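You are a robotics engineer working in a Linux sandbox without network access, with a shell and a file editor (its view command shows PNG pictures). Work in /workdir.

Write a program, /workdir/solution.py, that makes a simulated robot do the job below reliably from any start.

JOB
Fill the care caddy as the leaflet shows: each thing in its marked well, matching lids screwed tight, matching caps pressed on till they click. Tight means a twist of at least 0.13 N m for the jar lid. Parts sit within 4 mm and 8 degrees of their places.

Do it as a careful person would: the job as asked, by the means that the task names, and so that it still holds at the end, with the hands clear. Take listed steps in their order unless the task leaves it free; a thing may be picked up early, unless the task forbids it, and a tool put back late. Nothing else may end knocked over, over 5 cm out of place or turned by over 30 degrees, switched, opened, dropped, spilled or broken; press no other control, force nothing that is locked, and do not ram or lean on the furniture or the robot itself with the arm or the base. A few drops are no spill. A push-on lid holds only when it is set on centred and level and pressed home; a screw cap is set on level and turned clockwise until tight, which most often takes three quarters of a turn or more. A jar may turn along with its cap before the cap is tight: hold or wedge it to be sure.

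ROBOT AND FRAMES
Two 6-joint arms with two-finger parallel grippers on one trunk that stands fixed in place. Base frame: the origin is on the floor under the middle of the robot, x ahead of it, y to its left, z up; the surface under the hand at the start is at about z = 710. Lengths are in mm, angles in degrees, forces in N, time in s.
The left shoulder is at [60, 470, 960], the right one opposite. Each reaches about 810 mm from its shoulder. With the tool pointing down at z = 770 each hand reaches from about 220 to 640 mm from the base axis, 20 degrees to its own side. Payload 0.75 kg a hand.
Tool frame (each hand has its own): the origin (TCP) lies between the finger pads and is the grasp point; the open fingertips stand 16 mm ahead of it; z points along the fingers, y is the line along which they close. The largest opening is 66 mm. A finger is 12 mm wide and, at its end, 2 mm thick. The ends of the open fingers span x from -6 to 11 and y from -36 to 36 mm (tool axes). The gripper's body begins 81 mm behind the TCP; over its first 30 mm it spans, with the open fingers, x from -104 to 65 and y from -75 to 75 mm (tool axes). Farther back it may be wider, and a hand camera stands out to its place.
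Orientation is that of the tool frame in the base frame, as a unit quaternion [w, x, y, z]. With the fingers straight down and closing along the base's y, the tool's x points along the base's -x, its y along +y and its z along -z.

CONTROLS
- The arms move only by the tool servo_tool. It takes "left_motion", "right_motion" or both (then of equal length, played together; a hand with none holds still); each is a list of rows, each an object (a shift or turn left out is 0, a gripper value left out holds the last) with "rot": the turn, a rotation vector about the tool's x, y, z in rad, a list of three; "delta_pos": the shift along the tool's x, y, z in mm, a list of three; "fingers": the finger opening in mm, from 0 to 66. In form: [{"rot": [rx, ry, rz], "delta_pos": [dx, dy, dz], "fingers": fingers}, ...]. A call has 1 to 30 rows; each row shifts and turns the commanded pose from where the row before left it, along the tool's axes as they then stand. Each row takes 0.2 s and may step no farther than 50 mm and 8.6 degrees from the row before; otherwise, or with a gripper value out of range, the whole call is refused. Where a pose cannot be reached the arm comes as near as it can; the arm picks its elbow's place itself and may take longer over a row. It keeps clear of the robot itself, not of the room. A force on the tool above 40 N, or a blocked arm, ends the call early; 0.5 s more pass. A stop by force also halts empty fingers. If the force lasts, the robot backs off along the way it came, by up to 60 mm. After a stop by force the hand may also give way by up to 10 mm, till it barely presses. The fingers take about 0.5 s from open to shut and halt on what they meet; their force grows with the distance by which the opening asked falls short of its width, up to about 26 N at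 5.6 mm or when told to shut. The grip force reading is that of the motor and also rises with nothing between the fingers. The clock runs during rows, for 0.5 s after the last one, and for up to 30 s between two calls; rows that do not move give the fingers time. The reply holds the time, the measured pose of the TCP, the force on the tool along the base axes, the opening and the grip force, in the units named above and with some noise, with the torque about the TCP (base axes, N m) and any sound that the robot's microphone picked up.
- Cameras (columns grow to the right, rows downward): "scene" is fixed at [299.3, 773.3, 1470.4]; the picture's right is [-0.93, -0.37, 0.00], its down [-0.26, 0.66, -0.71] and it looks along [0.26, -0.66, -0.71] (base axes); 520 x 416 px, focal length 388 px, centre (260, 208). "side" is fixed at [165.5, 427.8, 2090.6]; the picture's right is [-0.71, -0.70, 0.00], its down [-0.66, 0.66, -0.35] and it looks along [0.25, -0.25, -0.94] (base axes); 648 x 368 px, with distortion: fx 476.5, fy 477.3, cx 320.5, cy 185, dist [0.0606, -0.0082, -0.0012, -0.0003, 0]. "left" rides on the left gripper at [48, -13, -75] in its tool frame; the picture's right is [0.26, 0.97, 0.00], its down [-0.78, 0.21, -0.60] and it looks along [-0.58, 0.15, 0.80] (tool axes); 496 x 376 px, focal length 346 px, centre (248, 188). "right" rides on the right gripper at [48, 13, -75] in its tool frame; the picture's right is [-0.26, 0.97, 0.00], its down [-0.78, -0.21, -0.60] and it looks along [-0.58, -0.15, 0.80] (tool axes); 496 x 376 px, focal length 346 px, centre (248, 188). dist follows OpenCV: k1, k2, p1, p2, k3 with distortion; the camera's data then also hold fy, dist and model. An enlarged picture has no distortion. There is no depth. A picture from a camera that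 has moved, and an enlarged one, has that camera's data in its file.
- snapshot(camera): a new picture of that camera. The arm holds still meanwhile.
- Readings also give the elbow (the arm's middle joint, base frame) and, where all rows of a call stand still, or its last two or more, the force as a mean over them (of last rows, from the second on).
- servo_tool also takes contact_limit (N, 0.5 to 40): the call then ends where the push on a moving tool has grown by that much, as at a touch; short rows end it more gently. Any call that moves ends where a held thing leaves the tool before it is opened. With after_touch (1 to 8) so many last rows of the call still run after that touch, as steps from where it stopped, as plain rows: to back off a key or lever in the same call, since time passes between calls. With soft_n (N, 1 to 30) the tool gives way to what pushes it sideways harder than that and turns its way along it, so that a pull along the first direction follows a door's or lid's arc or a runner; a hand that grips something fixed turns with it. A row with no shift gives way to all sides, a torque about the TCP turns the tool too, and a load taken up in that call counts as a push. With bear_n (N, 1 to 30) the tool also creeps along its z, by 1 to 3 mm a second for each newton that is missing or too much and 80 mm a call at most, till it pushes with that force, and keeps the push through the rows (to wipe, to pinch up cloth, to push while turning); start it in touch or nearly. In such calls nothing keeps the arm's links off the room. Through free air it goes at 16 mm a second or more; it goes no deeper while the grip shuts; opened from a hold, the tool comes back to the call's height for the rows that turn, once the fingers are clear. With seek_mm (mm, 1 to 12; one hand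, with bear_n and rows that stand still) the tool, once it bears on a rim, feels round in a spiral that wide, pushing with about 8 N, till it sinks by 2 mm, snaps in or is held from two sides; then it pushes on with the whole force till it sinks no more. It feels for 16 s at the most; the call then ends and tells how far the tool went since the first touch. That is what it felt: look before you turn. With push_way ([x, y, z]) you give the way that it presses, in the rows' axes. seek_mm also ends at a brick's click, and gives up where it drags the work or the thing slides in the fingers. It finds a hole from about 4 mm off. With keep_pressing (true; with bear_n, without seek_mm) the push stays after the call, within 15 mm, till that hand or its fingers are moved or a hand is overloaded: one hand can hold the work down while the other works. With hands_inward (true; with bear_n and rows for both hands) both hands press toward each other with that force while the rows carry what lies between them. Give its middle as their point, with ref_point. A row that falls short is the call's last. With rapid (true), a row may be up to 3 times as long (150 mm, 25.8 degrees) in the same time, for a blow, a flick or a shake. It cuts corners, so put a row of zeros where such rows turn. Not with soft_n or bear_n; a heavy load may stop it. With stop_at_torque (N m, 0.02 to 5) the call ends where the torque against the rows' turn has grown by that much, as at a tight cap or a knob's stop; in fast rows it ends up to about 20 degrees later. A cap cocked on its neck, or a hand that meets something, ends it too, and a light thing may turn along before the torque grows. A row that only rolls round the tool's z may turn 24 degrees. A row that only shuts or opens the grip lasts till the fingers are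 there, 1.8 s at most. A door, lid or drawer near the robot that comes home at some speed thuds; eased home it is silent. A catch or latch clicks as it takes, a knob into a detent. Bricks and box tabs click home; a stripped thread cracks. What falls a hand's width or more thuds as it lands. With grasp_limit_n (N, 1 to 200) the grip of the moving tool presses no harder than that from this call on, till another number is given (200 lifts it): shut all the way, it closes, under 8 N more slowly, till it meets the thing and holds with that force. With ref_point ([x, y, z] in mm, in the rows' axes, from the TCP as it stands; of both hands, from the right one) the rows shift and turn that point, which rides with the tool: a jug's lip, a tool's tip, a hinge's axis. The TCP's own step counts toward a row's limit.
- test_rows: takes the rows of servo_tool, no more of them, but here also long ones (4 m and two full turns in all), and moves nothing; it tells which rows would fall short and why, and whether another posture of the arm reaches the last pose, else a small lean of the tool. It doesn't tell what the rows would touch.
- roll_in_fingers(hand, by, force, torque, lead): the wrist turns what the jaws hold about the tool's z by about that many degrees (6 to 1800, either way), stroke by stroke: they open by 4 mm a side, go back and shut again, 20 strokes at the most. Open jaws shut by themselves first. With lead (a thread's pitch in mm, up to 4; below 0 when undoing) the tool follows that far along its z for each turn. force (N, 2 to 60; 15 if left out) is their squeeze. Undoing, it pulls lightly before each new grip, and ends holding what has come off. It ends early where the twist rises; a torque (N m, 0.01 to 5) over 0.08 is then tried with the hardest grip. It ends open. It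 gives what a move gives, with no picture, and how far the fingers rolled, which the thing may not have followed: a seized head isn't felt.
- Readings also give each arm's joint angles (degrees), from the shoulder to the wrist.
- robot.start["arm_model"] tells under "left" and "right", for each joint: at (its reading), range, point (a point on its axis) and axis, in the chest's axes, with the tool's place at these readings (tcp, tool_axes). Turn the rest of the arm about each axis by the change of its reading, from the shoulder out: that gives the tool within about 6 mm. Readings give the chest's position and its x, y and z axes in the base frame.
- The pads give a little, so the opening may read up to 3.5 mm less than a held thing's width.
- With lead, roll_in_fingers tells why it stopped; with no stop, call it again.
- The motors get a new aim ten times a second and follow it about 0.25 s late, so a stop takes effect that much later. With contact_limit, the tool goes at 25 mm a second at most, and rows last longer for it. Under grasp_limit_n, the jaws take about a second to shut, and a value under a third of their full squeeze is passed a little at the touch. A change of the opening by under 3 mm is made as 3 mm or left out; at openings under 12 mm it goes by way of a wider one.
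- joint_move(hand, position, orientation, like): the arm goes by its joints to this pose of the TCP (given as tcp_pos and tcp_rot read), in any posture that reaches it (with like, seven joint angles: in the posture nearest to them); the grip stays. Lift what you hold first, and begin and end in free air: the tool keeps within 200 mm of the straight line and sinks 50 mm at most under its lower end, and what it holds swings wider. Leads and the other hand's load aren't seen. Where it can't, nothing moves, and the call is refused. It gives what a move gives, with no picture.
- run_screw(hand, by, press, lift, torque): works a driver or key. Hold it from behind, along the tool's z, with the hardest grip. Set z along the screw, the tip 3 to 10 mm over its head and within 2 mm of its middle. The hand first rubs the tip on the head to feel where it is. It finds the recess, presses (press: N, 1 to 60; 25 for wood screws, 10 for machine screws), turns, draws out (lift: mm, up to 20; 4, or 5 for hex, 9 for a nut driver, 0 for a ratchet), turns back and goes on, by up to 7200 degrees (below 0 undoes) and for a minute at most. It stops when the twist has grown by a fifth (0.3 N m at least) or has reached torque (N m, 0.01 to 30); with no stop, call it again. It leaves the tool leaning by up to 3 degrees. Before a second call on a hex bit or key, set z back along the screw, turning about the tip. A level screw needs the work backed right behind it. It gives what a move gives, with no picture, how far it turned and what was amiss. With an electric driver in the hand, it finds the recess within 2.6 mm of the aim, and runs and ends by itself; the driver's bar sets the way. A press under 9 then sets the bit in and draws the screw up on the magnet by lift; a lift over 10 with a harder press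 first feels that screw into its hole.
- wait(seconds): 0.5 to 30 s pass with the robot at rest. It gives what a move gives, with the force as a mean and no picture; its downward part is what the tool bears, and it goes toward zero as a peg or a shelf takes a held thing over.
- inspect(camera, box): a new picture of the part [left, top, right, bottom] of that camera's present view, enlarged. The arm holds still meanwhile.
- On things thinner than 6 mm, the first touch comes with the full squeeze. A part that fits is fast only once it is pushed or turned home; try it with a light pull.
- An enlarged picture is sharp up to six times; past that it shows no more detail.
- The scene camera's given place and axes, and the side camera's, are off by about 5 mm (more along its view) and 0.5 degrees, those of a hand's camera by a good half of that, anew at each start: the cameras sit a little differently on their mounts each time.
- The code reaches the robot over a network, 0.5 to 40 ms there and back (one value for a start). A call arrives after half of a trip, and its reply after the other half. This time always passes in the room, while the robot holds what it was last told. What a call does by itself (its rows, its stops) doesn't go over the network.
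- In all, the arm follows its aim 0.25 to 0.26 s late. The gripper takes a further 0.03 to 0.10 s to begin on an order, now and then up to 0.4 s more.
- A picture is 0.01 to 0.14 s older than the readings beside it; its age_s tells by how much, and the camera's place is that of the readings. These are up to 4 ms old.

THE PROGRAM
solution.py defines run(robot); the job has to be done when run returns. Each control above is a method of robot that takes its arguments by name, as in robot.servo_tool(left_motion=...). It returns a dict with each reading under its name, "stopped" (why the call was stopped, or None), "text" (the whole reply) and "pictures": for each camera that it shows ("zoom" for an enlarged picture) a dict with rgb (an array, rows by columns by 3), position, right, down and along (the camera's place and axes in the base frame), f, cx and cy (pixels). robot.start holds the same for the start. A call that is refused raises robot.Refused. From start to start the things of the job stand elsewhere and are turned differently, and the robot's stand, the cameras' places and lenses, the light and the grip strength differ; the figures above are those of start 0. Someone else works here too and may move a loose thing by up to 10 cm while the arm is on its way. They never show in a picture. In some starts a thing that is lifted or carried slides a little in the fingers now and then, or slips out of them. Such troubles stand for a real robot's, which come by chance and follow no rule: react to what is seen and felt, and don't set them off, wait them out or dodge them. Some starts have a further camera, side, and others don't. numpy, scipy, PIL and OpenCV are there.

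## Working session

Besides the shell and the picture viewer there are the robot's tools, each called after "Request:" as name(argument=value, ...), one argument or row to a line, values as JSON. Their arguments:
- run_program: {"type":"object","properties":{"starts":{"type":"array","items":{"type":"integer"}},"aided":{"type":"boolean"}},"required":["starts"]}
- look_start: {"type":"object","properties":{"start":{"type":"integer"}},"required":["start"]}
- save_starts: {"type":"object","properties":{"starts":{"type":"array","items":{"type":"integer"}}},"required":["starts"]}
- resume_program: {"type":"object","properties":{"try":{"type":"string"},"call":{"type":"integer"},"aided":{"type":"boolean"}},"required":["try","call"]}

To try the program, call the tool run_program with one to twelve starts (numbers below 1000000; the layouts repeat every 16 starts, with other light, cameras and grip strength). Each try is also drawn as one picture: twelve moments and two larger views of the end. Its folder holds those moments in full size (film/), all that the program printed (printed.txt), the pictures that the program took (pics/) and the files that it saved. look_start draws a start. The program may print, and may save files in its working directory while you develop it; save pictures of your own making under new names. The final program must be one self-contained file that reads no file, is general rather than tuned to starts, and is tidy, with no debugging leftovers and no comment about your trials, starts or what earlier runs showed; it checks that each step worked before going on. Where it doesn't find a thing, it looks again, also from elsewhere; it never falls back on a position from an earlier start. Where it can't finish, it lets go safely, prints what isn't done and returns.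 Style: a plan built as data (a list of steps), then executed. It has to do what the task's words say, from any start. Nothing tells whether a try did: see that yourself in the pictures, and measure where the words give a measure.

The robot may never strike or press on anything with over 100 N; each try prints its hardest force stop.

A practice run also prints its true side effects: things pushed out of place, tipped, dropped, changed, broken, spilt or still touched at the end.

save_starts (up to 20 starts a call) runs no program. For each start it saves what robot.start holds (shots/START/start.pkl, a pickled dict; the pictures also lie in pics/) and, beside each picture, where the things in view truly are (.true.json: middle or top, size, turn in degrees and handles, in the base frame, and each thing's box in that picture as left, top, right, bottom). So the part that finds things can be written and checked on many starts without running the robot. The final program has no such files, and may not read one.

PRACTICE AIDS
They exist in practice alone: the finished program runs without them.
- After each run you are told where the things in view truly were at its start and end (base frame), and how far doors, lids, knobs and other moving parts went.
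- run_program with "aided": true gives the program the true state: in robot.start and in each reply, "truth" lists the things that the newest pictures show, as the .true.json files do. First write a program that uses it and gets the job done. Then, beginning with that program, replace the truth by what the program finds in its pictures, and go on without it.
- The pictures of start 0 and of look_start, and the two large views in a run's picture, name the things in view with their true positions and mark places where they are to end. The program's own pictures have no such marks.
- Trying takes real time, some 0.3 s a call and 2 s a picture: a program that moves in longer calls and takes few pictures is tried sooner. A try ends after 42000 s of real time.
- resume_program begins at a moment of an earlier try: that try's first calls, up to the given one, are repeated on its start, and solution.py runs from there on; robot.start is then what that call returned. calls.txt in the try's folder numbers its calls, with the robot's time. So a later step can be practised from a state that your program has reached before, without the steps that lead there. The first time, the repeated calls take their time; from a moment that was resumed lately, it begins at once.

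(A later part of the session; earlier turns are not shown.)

```bash
cd /workdir; cat src/7_looking.py src/6_plan.py
```

```text
# ---------------------------------------------------------------- moving about and looking

SEARCH_ORDER = [name for word in ("bottle", "jar", "lid", "cap", "red", "blue", "medium", "soft", "eraser", "white",
                                  "stiff", "black") for name in PARTS if word in name.split()]   # plainest first
SURVEY_ROWS = {"left": (0, 150, 300, 450, 600), "right": (-50, -200, -350, -480)}
EVERYWHERE = (450, 70), (260, 620)   # the middle and the half sizes of the space that is searched
IN_PLACE = 0.27   # the least score of a part that is seen at its goal


class Scout:
    """Takes the hands safely from place to place and finds things with their cameras."""

    def __init__(self, robot):
        self.robot = robot
        self.arms = [Arm(robot, "left"), Arm(robot, "right")]
        self.calibration = Calibration(self.arms)
        self.world = World(self.calibration)
        self.caddy_lost = False   # it is no longer where it was last seen
        self.swings = (0, 20, -20)   # of the hands in a survey, in the order in which they are tried

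    def travel(self, arm, goal, fingers=None):
        """Go to these joint readings by the lowest way that keeps clear of everything."""
        if self.world.mat is None:
            return arm.go(np.linspace(arm.q, goal, 9)[1:], 35, fingers=fingers)
        relief = Relief(self.world.furniture() + self.world.solids([arm.load]))
        points = hand_points(max(arm.width, fingers or 0))
        if arm.load:
            points = np.r_[points, apply(arm.grip, arm.load.shape.corners)]
        best = (-1, None)
        for height, back in product((0, 780, 810, 840, 870, 900, 940), (0, 48)):
            ends = [arm.raised(q, max(height - arm.tool_at(q)[2, 3], 0), back) for q in (arm.q, goal)]
            across = np.linspace(*ends, 3 + int(np.abs(ends[1] - ends[0]).max() / 1.5))
            margin = relief.clearance(np.array([arm.tool_at(q) for q in across]), points, 20 if arm.load else 14).min()
            if margin >= best[0]:
                best = (margin, [*np.linspace(arm.q, ends[0], 4)[1:], *across[1:], *np.linspace(ends[1], goal, 4)[1:]])
            if margin == Relief.MARGINS[-1]:
                break
        log('travel', arm.side, height, back, best[0])  #dbg
        arm.go(best[1], 26 if arm.load else 35, fingers=fingers)

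    def park(self, arm):
        goal = arm.solve(pose([230, -480 * arm.sign, 990], pointing(0)))
        if np.abs(goal - arm.q).max() > 5:
            self.travel(arm, goal, None if arm.load else OPEN)

    def withdraw(self):
        for arm in sorted(self.arms, key=lambda arm: abs(arm.tool[1, 3])):
            self.park(arm)

    def take_turn(self, arm):
        """The other arm makes room for this one."""
        self.park(self.arms[1 - self.arms.index(arm)])

    def look(self, arm):
        arm.rest()
        view = View(self.robot.snapshot(camera=arm.side)["pictures"][arm.side], arm)
        if arm.load:
            arm.load.T = view.tool @ arm.grip
        return view

    def look_from(self, arm, q):
        self.take_turn(arm)
        self.travel(arm, q, OPEN)
        return self.look(arm)

    @staticmethod
    def viewpoints(arm, point, distances, leans, swings):
        """Joint readings, well above the table, at which the camera has the point in its free view."""
        for distance, lean, swing in product(distances, leans, swings):
            R = pointing(heading(point - arm.shoulder) + swing, lean)
            T = pose(point - R @ apply(arm.mount, distance * unit([0, -0.17, 1])), R)
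            q = arm.solve(T, 5)
            if T[2, 3] > 860 and T[0, 3] < 570 and q is not None and q[2] > 30:
                yield q

    # At the start

    def find_caddy(self):
        """Search for the caddy from above, with a hand that is free."""
        best = (0, None, None)
        free = [arm for arm in self.arms if not arm.load]
        for arm, y in product(free, (50, -70, 170)):
            q = next(self.viewpoints(arm, [500, y, CADDY_TOP], [350], range(-20, 50, 5), [0]), None)
            if q is not None:
                view = self.look_from(arm, q)
                score, T = self.calibration.top.search(view, pose([510, y, CADDY_TOP]), 160, range(0, 360, 6))
                best = max(best, (score, T, view), key=lambda found: found[0])
            if best[0] > 200 or (best[0] > 100 and y == 170):
                break
        if best[0] < 60:
            raise Trouble("the caddy was not found")
        self.calibration.restart(best[1])
        self.world.track_caddy(best[2])
        self.caddy_lost = False

    def calibrate(self, arm):
        """Look at the caddy from the places that tell most about this arm's errors."""
        calibration, views = self.calibration, []
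        for k in range(12):
            spots, distances = ([0], (350, 410)) if len(views) < 2 else ((-80, 80), (200, 270, 340))
            options = [q for u in spots for q in self.viewpoints(
                arm, apply(calibration.caddy, [u, 0, 0]), distances, range(-25, 41, 10), range(-60, 61, 20) if k else [0])]
            worth = [calibration.worth(arm, q) if k else arm.tool_at(q)[2, 3] for q in options]
            view = self.look_from(arm, options[np.argsort(worth)[len(views) - k - 1]])
            if self.world.track_caddy(view):
                views.append(view)
            if len(views) == 8:
                break
        if len(views) < 5:
            raise Trouble(f"the {arm.side} arm could not be calibrated")
        calibration.balance(arm, views)
        return views

    def survey(self, arm):
        """Pictures of this arm's side of the table."""
        views = []
        for row, y in enumerate(SURVEY_ROWS[arm.side]):
            for x in (280, 440, 590)[::1 if row % 2 else -1]:
                q = next(self.viewpoints(arm, [x, y, MAT], (370, 340), range(-25, 30, 5), self.swings), None)
                if q is not None:
                    views.append(self.look_from(arm, q))
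                    self.world.track_caddy(views[-1])
        return views

    def take_stock(self):
        self.withdraw()
        self.find_caddy()
        views, wide = [], []
        for arm in self.arms:
            views += self.calibrate(arm)
            wide += self.survey(arm)
        for view in views + wide:
            view.place()
        self.world.find_mat(wide)
        for name in SEARCH_ORDER:
            if not self.find(self.world.things[name], views + wide, *EVERYWHERE, 0.12):
                self.world.things[name].lose()

    # Finding parts

    def find(self, thing, views, around, radius, least, anywhere=False):
        """Search the views for the part, lying in any way or, if need be, anywhere; returns whether it was found."""
        best = (least, None)
        for on_caddy, (rank, way) in product((False, True)[:1 + anywhere], enumerate(thing.shape.rests())):
            score, T = self.world.search(thing, views, around, radius, way, on_caddy)
            best = max(best, (score * (1 - 0.07 * rank), T), key=lambda found: found[0])
            if best[0] > 0.3 and not anywhere:
                break
        if anywhere and best[0] < 0.6:
            score, T = self.world.search_leaning(thing, views, around, radius)
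            log('leaning', best[0], score)  #dbg
            best = max(best, (0.87 * score - 0.03, T), key=lambda found: found[0])
        thing.T = best[1]
        log('find', thing.name, round(best[0], 2), None if thing.T is None else thing.middle, None if thing.T is None else thing.T[2, :3])  #dbg
        if thing.T is not None and anywhere: draw(self.world, thing, thing.T, self.world.best_views(views, thing.middle, 1)[0], 'found')  #dbg
        return thing.T is not None

    def views_of(self, place, arms, swings):
        """Pictures of a place from above, from several sides."""
        views = []
        for arm, swing in product(arms, swings):
            q = next(self.viewpoints(arm, place, (380, 340, 300), range(-15, 45, 5), (swing, swing / 2, 0)), None)
            if q is not None:
                views.append(self.look_from(arm, q))
                self.watch_caddy(views[-1])
        return views

    def look_near(self, thing):
        """Look for a lost part around its last place, and at its goal if that is near; returns whether it is found."""
        place, goal = np.r_[apply(thing.former, thing.shape.middle)[:2], MAT], self.world.goal(thing)
        arm = min(self.arms, key=lambda arm: norm(place - arm.shoulder))
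        views = self.views_of(place, [arm], (-35, 0, 35))
        if views and norm((goal[:3, 3] - place)[:2]) < 80 and self.world.shows_in_place(thing, views) > IN_PLACE:
            thing.T, thing.placed = self.world.goal(thing), True
        return thing.placed or (bool(views) and self.find(thing, views, place, 140, 0.22, True))

    def look_for_lost(self):
        """Look anew for what is lost; for parts near where they were, and then everywhere from other sides."""
        if self.caddy_lost:
            self.find_caddy()
        lost = [thing for thing in self.world.things.values() if thing.T is None and not thing.sought]
        missing = [thing for thing in lost if not self.look_near(thing)]
        if missing:
            self.swings = np.roll(self.swings, 1)
            views = [view for arm in self.arms for view in self.survey(arm)]
            for thing in missing:
                if not self.find(thing, views, *EVERYWHERE, 0.12, True):
                    print(f"{thing.name}: it is nowhere to be seen")
        for thing in lost:
            thing.sought = True

    def confirm(self, thing, view):
        """Refit a resting part to a close view, or else count it as lost."""
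        self.watch_caddy(view)
        T = min(self.world.refit(thing, view) @ thing.shape.spins, key=lambda like: norm((like - thing.T)[:3, :3].ravel()))
        log('check', thing.name, self.world.shows(thing, T, [view]), self.world.last, (T - thing.T)[:3, 3], np.degrees(rot_vector(T[:3, :3] @ thing.T[:3, :3].T)))  #dbg
        draw(self.world, thing, T, view, 'check')  #dbg
        if self.world.shows(thing, T, [view]) < 0.2:
            thing.lose()
            raise Trouble(f"the {thing.name} is not where it was")
        thing.T = T

    def confirm_in_place(self, thing, view):
        """See that a part sits at its goal, or else count it as lost."""
        self.watch_caddy(view)
        if self.caddy_lost:
            raise Trouble("the caddy has moved")
        if self.world.shows_in_place(thing, [view]) < IN_PLACE:
            thing.lose()
            raise Trouble("it does not sit in its place")

    def watch_caddy(self, view):
        if self.world.track_caddy(view) is False:
            self.caddy_lost = True
# ---------------------------------------------------------------- choosing grasps

class Relief:
    """The height of everything on the table, as maps in which things are widened by several margins."""

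    MARGINS = (1, 2, 4, 7, 11)
    CORNER, SIZE, FLOOR = np.array([0, -800]), np.array([950, 1750]), 700

    def __init__(self, solids):
        bands = []
        for shape, T in solids:
            rings = apply(T, shape.loops)
            for band in np.concatenate([rings[:-1], rings[1:]], 1):
                hull = cv2.convexHull(np.int32(np.round(band[:, :2] - self.CORNER)))
                bands.append((round(band[:, 2].max() - self.FLOOR), hull))
        self.maps = np.full((len(self.MARGINS), *self.SIZE[::-1]), TABLE - self.FLOOR, np.uint16)
        for height, hull in sorted(bands, key=lambda band: band[0]):
            for heights, margin in zip(self.maps, self.MARGINS):
                cv2.fillConvexPoly(heights, hull, height)
                cv2.polylines(heights, [hull], True, height, 2 * margin)

    def clearance(self, poses, points, above=2.0):
        """For each pose, the widest margin that its points keep sideways from all they are not above."""
        counts = []
        for batch in np.array_split(poses.reshape(-1, 4, 4), 1 + poses.size // 4000):
            x, y, z = np.moveaxis(batch[:, :3, :3] @ points.T + batch[:, :3, 3:], 1, 0)
            x, y = (np.clip(np.int32(v - low + 0.5), 0, size - 1) for v, low, size in zip((x, y), self.CORNER, self.SIZE))
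            counts.append((self.maps[:, y, x] < z - self.FLOOR - above).all(-1).sum(0))
        return np.r_[0, self.MARGINS][np.concatenate(counts)].reshape(poses.shape[:-2])

    def free_spots(self, radius):
        """Flat free places for setting a part down, spread over the space that both hands reach."""
        heights = self.maps[0, ::4, ::4] + self.FLOOR
        room = sum(4 * cv2.distanceTransform(np.uint8(heights == level), cv2.DIST_L2, 5) for level in (TABLE, MAT))
        y, x = 4 * np.indices(heights.shape) + self.CORNER[::-1, None, None]
        spots = set()
        for anchor in [(280, 0), (330, 0), (380, 0), *product((280, 330), (-70, 70)), *product((330,), (-170, 170, -300, 300, 420))]:
            worth = np.minimum(room, radius + 45) - 0.5 * np.hypot(x - anchor[0], y - anchor[1])
            k = np.argmax(np.where((room > radius + 8) & (x > 255) & (x < 520), worth, -np.inf))
            spots.add((x.flat[k], y.flat[k], heights.flat[k]))
        return sorted(spots)


PAD = np.array([3.3, 0.0, 8.0])   # the middle of the pads, in the tool frame
TIPS = np.array([[-1.5, 0, 16], [9, 0, 16]])   # the corners of the fingertips
BACK, LOOK = pose([0, 0, -60]), pose([18, 0, -60])   # from a grasp: clear of the part, and with the part in full view
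CLOSING = {"x": rot_z(90), "y": np.eye(3), "z": rot_x(90), "Z": rot_x(-90)}
Grasp = namedtuple("Grasp", "tool width cost")   # the tool's pose in the part's frame, and the part's width there
Hop = namedtuple("Hop", "arm grasp spin opening stop")   # stop: where the part is set down, or None for its goal


def grasps_of(shape):
    pad = PAD * [shape is not LID, 1, 1]   # a lid is turned about the wrist's own axis
    return [Grasp(pose(point, CLOSING[axis] @ rot_y(angle)) @ pose(-pad - depth * UP), width, extra + 0.15 * rank)
            for grips, depth, extra in ((shape.grips, 0, 0), (shape.nips, 4, 2))
            for rank, (axis, point, width) in enumerate(grips) for angle in range(0, 360, 5)]


def lean_of(tool):
    return np.degrees(np.arctan2(-tool[..., 2, 0], -tool[..., 2, 2]))


class Planner:
    """Finds the next hop that takes a part toward a target: straight there, or by way of a free spot."""

    HOP_COST = 4.0

    def __init__(self, world, arms, thing, solids=None):
        self.world, self.arms, self.thing, self.shape = world, arms, thing, thing.shape
        self.relief = Relief(world.furniture() + (solids or world.solids([thing])))
        self.grasps = grasps_of(self.shape)

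    def costs(self, arm, T, grasps, gaps, tilts=(np.eye(4),)):
        """For each grasp of the part at pose T: its least cost, and the part's spin and the opening for it."""
        spins = np.concatenate([tilt @ self.shape.spins for tilt in tilts])
        tools = T @ spins[:, None] @ np.array([grasp.tool for grasp in grasps])
        lean, slant = lean_of(tools), np.abs(tools[..., 2, 1])
        cost, opening = np.full(lean.shape, np.inf), np.zeros(lean.shape)
        spin, which = np.nonzero((lean > -47) & (lean < 63) & (slant < 0.45))
        tools = tools[spin, which]
        back = tools[:, None] @ np.array([*(blend(np.eye(4), BACK, share) for share in (0, 0.3, 0.6, 1)), LOOK])
        raised = tools + (pose(45 * UP) - np.eye(4))
        q, room = arm.joints_for(np.stack([tools, back[:, -2], back[:, -1], raised], 1))
        smooth = np.ptp(q, axis=1).max(1) < 45
        base = (np.array([grasp.cost for grasp in grasps])[which] + 3 * slant[spin, which]
                + (lean[spin, which] / (25 if self.shape is LID else 45)) ** 2
                + 6 / np.maximum(room.min(1), 0.1) + (q[:, 0, 3] / 70) ** 2 + (q[:, 0, 5] / 170) ** 2)
        widths = np.array([grasp.width for grasp in grasps])[which]
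        usable = smooth & (room.min(1) > 2)
        for width, gap in product(set(widths[usable]), gaps):
            these = usable & (widths == width)
            wide = min(width + 2 * gap, OPEN)
            margin = np.minimum(self.relief.clearance(back[these], hand_points(wide)).min(1), (wide - width) / 2)
            total = np.where(margin > 0, base[these] + 6 / np.maximum(margin, 1) ** 1.3, np.inf)
            at = spin[these], which[these]
            opening[at] = np.where(total < cost[at], wide, opening[at])
            cost[at] = np.minimum(cost[at], total)
        best, every = cost.argmin(0), np.arange(len(grasps))
        return cost[best, every], spins[best], opening[best, every]

    def table(self, T, *options):
        """The costs of all grasps, for one arm after the other."""
        return [np.concatenate(x) for x in zip(*(self.costs(arm, T, self.grasps, *options) for arm in self.arms))]

    def stops(self, ways):
        """Poses in which the part may be set down on its way, with what each costs."""
        spots = self.relief.free_spots(norm(self.shape.half[:2]) if len(ways) == 1 else norm(self.shape.half))
        return [(self.shape.lying(rot_z(yaw) @ rest, spot, spot[2]), 0.0 if rest[2, 2] > 0.9 else 1.0)
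                for spot in spots for rest, period in ways for yaw in range(0, max(period, 1), 30)]

    @cached_property
    def picking(self):
        """The table for taking the part up; if it stands too close to something, the fingers may tip it."""
        T, table = self.thing.T, self.table(self.thing.T, (10, 6, 3.5))
        if np.isinf(table[0].min()):
            pivot = pose([*self.thing.middle[:2], apply(T, self.shape.corners)[:, 2].max() - 12])
            tilts = [inverse(T) @ pivot @ pose(R=about(angle)) @ inverse(pivot) @ T
                     for about, angle in product((rot_x, rot_y), (-25, -16, 16, 25))]
            table = self.table(T, (10,), tilts)
        return table

    @cached_property
    def placing(self):
        return self.table(self.world.goal(self.thing), (3.5,))[0]

    @cached_property
    def detours(self):
        """The stops, what it costs to set the part down at each with each grasp, and to go on from each."""
        ways = self.shape.rests()
        stops = self.stops(ways[:1] if self.thing.T[2, 2] > 0.7 else ways[:2 if len(ways) == 3 else 3])
        there = np.array([self.table(S, (7,))[0] + extra for S, extra in stops])
        direct, onward = np.array([self.finishing(S) for S, _ in stops]), np.inf
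        for _ in range(4):
            remaining = self.HOP_COST + (there + np.minimum(direct, onward)).min(1)
            onward = (there + remaining[:, None]).min(0)
        return [S for S, _ in stops], there, remaining

    def finishing(self, T):
        """The costs of going straight from pose T to the goal; a part whose ends look alike had better be seen upright first."""
        return self.placing + 20 * (T[2, 2] < 0.7 and self.shape in (LID, CAP, ERASER))

    def cheapest(self, targets, costs):
        """The best hop to one of the targets, given the costs from there on for each grasp; or None."""
        picking, spins, openings = self.picking
        total = picking + np.array(costs)
        if np.isinf(total.min()):
            return None
        target, k = np.unravel_index(total.argmin(), total.shape)
        arm, grasp = self.arms[k // len(self.grasps)], self.grasps[k % len(self.grasps)]
        self.total = total.min()  #dbg
        return Hop(arm, grasp, spins[k], openings[k], targets[target])

    def next_hop(self):
        """The first hop of the cheapest way from where the part is to its goal, or None."""
        direct = self.finishing(self.thing.T)
        if (self.picking[0] + direct).min() < 2 * self.HOP_COST:
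            return self.cheapest([None], [direct])
        stops, there, remaining = self.detours
        return self.cheapest([None, *stops], [direct, *(there + remaining[:, None])])

    def hop_aside(self):
        """The best hop to a spot where the part is in nobody's way, or None."""
        stops, there, remaining = self.detours
        places = np.array(stops)[:, :2, 3]
        extra = np.minimum(remaining, 20) + 8 * np.exp(-((places[:, 1] - self.world.caddy[1, 3]) / 200) ** 2)
        extra[norm(places - self.thing.middle[:2]) < 100] = np.inf
        return self.cheapest(stops, there + extra[:, None])

    def aimed(self, arm, grasp, stop):
        """The cost of setting the part down at the stop or its goal with this grasp, and the best spin for that."""
        cost, spin, _ = self.costs(arm, self.world.goal(self.thing) if stop is None else stop, [grasp], (3.5,))
        return cost[0], spin[0]

    def best_stop(self, arm, grasp):
        """The best place for setting the part down with a grasp that was not planned."""
        stops, _, remaining = self.detours
        costs = [self.aimed(arm, grasp, stop)[0] + min(rest, 99) for stop, rest in zip(stops, remaining)]
        if np.isinf(min(costs)):
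            raise Trouble("there is no place to set it down")
        return stops[np.argmin(costs)]

    def stroke(self, arm, grasp):
        """The angles of the longest clockwise stroke through which this grasp can turn a lid on its jar."""
        angles, T = np.arange(0, 720, 5), shifted(self.world.goal(self.thing), 2 * UP)
        tools = np.array([T @ pose(R=rot_z(-angle)) @ grasp.tool for angle in angles])
        q, room = arm.joints_for(tools)
        above = arm.joints_for(tools @ LOOK)
        good = (room > 3) & (above[1] > 2) & (np.abs(above[0] - q).max(1) < 45) & (np.abs(q[:, 3]) < 75)
        good &= self.relief.clearance(tools, hand_points(grasp.width + 10)) >= 4
        good[1:] &= np.abs(np.diff(q, axis=0)).max(1) < 15
        run = max(np.split(angles, np.flatnonzero(~good)), key=len)[1:]
        spare = max(len(run) - 49, 0) // 2
        return run[spare:len(run) - spare]

    def best_stroke(self):
        """The arm, grasp and angles with which a lid is best turned further."""
        def worth(arm, grasp, angles):
            return min(len(angles), 30) - 0.4 * abs(lean_of(grasp.tool)) - 10 * grasp.cost

        grasps = [grasp for grasp in self.grasps if -15 < lean_of(grasp.tool) < 55 and grasp.tool[2, 1] == 0]
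        options = [(arm, grasp, self.stroke(arm, grasp)) for arm in self.arms for grasp in grasps]
        options = [option for option in options if len(option[2]) > 6]
        if not options:
            raise Trouble("no hand can turn it")
        return max(options, key=lambda option: worth(*option))

    def best_push(self):
        """The arm and tool pose with which the fingertips best press on the top of the part at its goal."""
        k, goal = self.placing.argmin(), self.world.goal(self.thing)
        if np.isinf(self.placing[k]):
            raise Trouble("no hand can press on it")
        arm, grasp = self.arms[k // len(self.grasps)], self.grasps[k % len(self.grasps)]
        R = (goal @ self.aimed(arm, grasp, None)[1] @ grasp.tool)[:3, :3]
        tip = TIPS[np.argmin(TIPS @ R[2])]
        return arm, pose(apply(goal, self.shape.height * UP) - R @ tip, R), tip


def best_hook(world, arms, way):
    """The arm and tool pose with which shut fingers best draw the caddy that way by an empty well."""
    relief, options = Relief(world.furniture() + world.solids([CADDY])), []
    for thing, arm, lean in product(world.things.values(), arms, (0, 10, 20)):
        if thing.well and not thing.placed and thing.shape.half[1] > 13:
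            well = world.goal(thing)
            spare = ((thing.shape.half[:2] - 12) / (np.abs(unit(way) @ well[:3, :2]) + 0.01)).min()
            tip = apply(well, (WELL_DEPTH - 10) * UP) + spare * unit(way)   # close to the wall that it is to pull
            R = pointing(heading(tip - arm.shoulder), lean)
            tool = pose(tip - R @ TIPS.mean(0), R)
            path = np.array([shifted(tool, share * way + rise * UP) for share in (0, 0.5, 1) for rise in (0, 45)])
            if arm.joints_for(path)[1].min() > 4 and relief.clearance(path, hand_points(0)).min() >= 7:
                options.append((abs(np.cross(tip - world.caddy[:3, 3], unit(way))[2]) + lean / 2, arm, tool))
    if not options:
        raise Trouble("no hand can draw the caddy")
    return min(options, key=lambda option: option[0])[1:]
```

```bash
cd /workdir; grep -n "teal lid" runs/038_start247/log.txt | cut -c1-260 | head -120; ls runs/038_start247/d | grep -E "^0(7|8|9)"
```

```text
52:[135 190] find teal lid 0.7 [ 352.09 -244.48  720.69] [ 0.23 -0.01  0.97]
356:[483 683] SAVE 483 teal lid
357:[483 683] hop teal lid right lean -11.63 open 58.0 None 4.64
361:[487 693] check teal lid 0.79 [0.82 0.95] [ 0.87 -0.64 -0.35] [ 0.06  0.06 -0.2 ]
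383:[516 730] in place teal lid 0.38 [0.45 0.74] [-0.33 -0.64  4.85] 0.1
385:[516 730] TROUBLE teal lid it does not sit in its place
393:[529 751] in place teal lid 0.31 [0.37 0.77] [ 0.39 -0.55  3.32] 0.18
396:[529 751] find teal lid 0.66 [526.63  43.03 732.73] [0.03 0.94 0.34]
397:[529 751] TROUBLE teal lid no hand can take it there
404:[540 783] in place teal lid 0.29 [0.34 0.76] [ 0.46 -2.07  2.88] 0.05
407:[540 783] find teal lid 0.65 [524.72  44.93 737.25] [-0.   -0.92  0.38]
408:[540 783] TROUBLE teal lid no hand can take it there
415:[551 817] in place teal lid 0.28 [0.34 0.74] [ 0.58 -1.67  4.29] 0.07
418:[551 817] find teal lid 0.57 [520.83  45.82 743.48] [0.01 0.33 0.94]
419:[551 817] TROUBLE teal lid no hand can take it there
426:[562 837] in place teal lid 0.35 [0.4 0.8] [-0.79 -2.58  0.59] 0.27
429:[562 837] find teal lid 0.62 [521.71  43.29 740.53] [-0.08  0.7   0.71]
430:[562 837] TROUBLE teal lid no hand can take it there
437:[573 858] in place teal lid 0.29 [0.35 0.74] [ 0.7  -2.19  1.98] 0.12
440:[573 858] find teal lid 0.56 [519.29  46.69 751.09] [ 0.  0. -1.]
441:[573 858] hop teal lid left lean -45.01 open 50.0 [ 288.  -165.   729.1] 39.63
444:[577 886] check teal lid 0.65 [0.76 0.77] [ 0.1   0.16 -0.16] [-0.01 -0.03  0.1 ]
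462:[600 914] check teal lid 0.57 [0.74 0.65] [-0.45 -0.08 -0.95] [ 0.03 -0.    0.16]
463:[600 914] hop teal lid right lean 50.03 open 45.0 [288.   0. 710.] 19.58
467:[604 942] check teal lid 0.72 [0.76 0.94] [ 1.14  2.01 -0.02] [ 0.01 -0.   -0.62]
485:[628 970] check teal lid 0.5 [0.84 0.38] [ 0.63  0.09 -0.36] [ 0.   -0.    1.95]
486:[628 970] hop teal lid left lean 5.0 open 58.0 None 2.64
490:[632 982] check teal lid 0.73 [0.79 0.89] [-0.42 -0.05 -0.06] [-0.01 -0.01  0.01]
512:[660 1021] in place teal lid 0.63 [0.69 0.87] [-0.06 -0.06  3.17] 0.22
517:[664 1032] in place teal lid 0.67 [0.72 0.89] [-0.12 -0.09  3.49] 0.35
527:[678 1060] in place teal lid 0.6 [0.63 0.91] [-0.03  0.08  1.49] 0.13
532:[682 1072] in place teal lid 0.67 [0.72 0.9 ] [-0.1  -0.19  1.34] 0.25
544:[707 1101] in place teal lid 0.69 [0.72 0.94] [-0.18  0.06  0.46] 0.22
549:[710 1107] in place teal lid 0.64 [0.69 0.9 ] [-0.16 -0.3   0.68] 0.14
563:[727 1124] in place teal lid 0.67 [0.72 0.89] [-0.15 -0.05  0.34] 0.19
1249:[1491 2008] in place teal lid 0.61 [0.63 0.95] [-0.16 -0.45  0.68] 0.26
0707_place.jpg
0707_place.pkl
0710_place.jpg
0710_place.pkl
0727_place.jpg
0727_place.pkl
0731_check.jpg
0731_check.pkl
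0740_grip.jpg
0740_grip.pkl
0758_found.jpg
0758_found.pkl
0761_check.jpg
0761_check.pkl
0770_grip.jpg
0770_grip.pkl
0774_grip.jpg
0774_grip.pkl
0791_place.jpg
0791_place.pkl
0794_place.jpg
0794_place.pkl
0809_place.jpg
0809_place.pkl
0812_place.jpg
0812_place.pkl
0825_place.jpg
0825_place.pkl
0828_place.jpg
0828_place.pkl
0845_place.jpg
0845_place.pkl
0848_place.jpg
0848_place.pkl
0864_place.jpg
0864_place.pkl
0868_check.jpg
0868_check.pkl
0877_grip.jpg
0877_grip.pkl
0881_grip.jpg
0881_grip.pkl
0898_place.jpg
0898_place.pkl
0902_check.jpg
0902_check.pkl
0911_grip.jpg
0911_grip.pkl
0916_grip.jpg
0916_grip.pkl
0936_place.jpg
0936_place.pkl
0939_check.jpg
0939_check.pkl
0948_grip.jpg
0948_grip.pkl
0952_grip.jpg
0952_grip.pkl
0963_check.jpg
0963_check.pkl
0967_check.jpg
0967_check.pkl
0976_grip.jpg
0976_grip.pkl
0980_grip.jpg
0980_grip.pkl
0997_place.jpg
0997_place.pkl
```

```bash
cd /workdir; sed -n 356,392p runs/038_start247/log.txt | cut -c1-260; ls runs/038_start247/d | grep -E "^0(48|49|5)" | grep jpg | tr '\n' ' '; cat dev/mont.py
```

```text
[483 683] SAVE 483 teal lid
[483 683] hop teal lid right lean -11.63 open 58.0 None 4.64
[483 683] travel left 0 0 11
[484 689] travel right 0 0 11
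[487 693]    caddy None 0 [0 0] [508.88   0.41 -89.86]
[487 693] check teal lid 0.79 [0.82 0.95] [ 0.87 -0.64 -0.35] [ 0.06  0.06 -0.2 ]
[489 696]       in [ 0.7   0.23 -0.56] 2.5
[490 697]       in [-0.48  0.54 -0.19] 3.3
[491 697]       in [0.94 0.73 0.03] 2.4
[492 698]       in [ 0.22 -0.18 -0.08] 2.0
[492 698] at grasp [ 0.22 -0.18 -0.08] 2.0
[494 700] closed 36.7 38 21.5 [-1.49 -0.47 -0.52]
[496 701] grip 0.6 foot [ 0.65 -0.6   1.19] turn [-0.02  0.29  0.1 ] w 36.7
[497 703] travel right 810 48 11
[501 715]    held [0.86 0.7  0.73 0.72]
[501 715] grip 0.72 foot [0.72 0.53 0.49] turn [-0.09  0.19 -0.11] w 36.7
[501 715]    caddy True 0 [167.   149.     5.86] [508.84  -0.19 -90.02]
[503 717]       sink [-1.14  0.22 16.74] 2.3 3.0
[504 718]       sink [ 2.29  1.87 13.03] 0.5 3.0
[505 718]       sink [ 1.71  0.17 10.92] 1.3 3.0
[506 719]       sink [1.96 0.12 9.63] 4.3 3.0
[507 720]       sink [ 1.33 -0.31  6.8 ] 4.7 3.0
[508 721]       sink [1.37 0.04 6.82] 6.1 3.0
[509 721]       sink [1.96 0.75 6.61] 7.3 3.0
[510 722]    lowered off [1.98 1.71 6.11] rot [ 0.43 -0.25 -0.13] F [3.6 4.2 7.5] M [ 0.18  0.15 -0.02] lag [ 0.32  0.85  1.94  0.53  0.17 -0.72] w 36.3
[511 724] turned 30.25 of 30 M [-0.01 -0.07  0.14] F [-11.1 -18.8   2.5] off [5.45 1.46 0.42] 36.3
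[516 730]    caddy True 0 [276.   255.     2.01] [508.71  -0.38 -89.98]
[516 730] in place teal lid 0.38 [0.45 0.74] [-0.33 -0.64  4.85] 0.1
[516 730]    open jar 0.64
[516 730] TROUBLE teal lid it does not sit in its place
[518 732] travel right 0 0 11
[520 740] travel left 0 0 11
[523 746]    caddy True 0 [1168.   1027.      1.49] [508.46  -0.19 -89.99]
[523 746] travel left 0 0 11
[526 749]    caddy True 0 [1090.    956.      0.33] [508.38  -0.17 -89.99]
[526 749] travel left 0 0 11
[529 751]    caddy True 0 [1085.    943.      0.07] [508.35  -0.17 -89.99]
0483_place.jpg 0487_check.jpg 0496_grip.jpg 0501_grip.jpg 0516_place.jpg 0529_found.jpg 0529_place.jpg 0540_found.jpg 0540_place.jpg 0551_found.jpg 0551_place.jpg 0562_found.jpg 0562_place.jpg 0573_found.jpg 0573_place.jpg 0577_check.jpg 0586_grip.jpg 0590_grip.jpg import sys,cv2,numpy as np
def mont(ims,cols,out,scale=1):
    ims=[cv2.imread(i) if isinstance(i,str) else i for i in ims]
    ims=[i for i in ims if i is not None]
    ims=[cv2.resize(i,None,fx=scale,fy=scale,interpolation=cv2.INTER_CUBIC if scale>1 else cv2.INTER_AREA) for i in ims]
    h=max(i.shape[0] for i in ims);w=max(i.shape[1] for i in ims)
    rows=(len(ims)+cols-1)//cols
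    M=np.zeros((rows*h,cols*w,3),np.uint8)
    for k,i in enumerate(ims):
        M[k//cols*h:k//cols*h+i.shape[0],k%cols*w:k%cols*w+i.shape[1]]=i
    cv2.imwrite(out,M)
if __name__=='__main__':
    mont(sys.argv[4:],int(sys.argv[2]),sys.argv[1],float(sys.argv[3]))
```

```bash
cd /workdir; d=runs/038_start247/d; python3 dev/mont.py v/a.png 3 1 $d/0501_grip.jpg $d/0516_place.jpg $d/0529_found.jpg $d/0540_found.jpg $d/0573_found.jpg $d/0577_check.jpg
```

```text
(no output)
```

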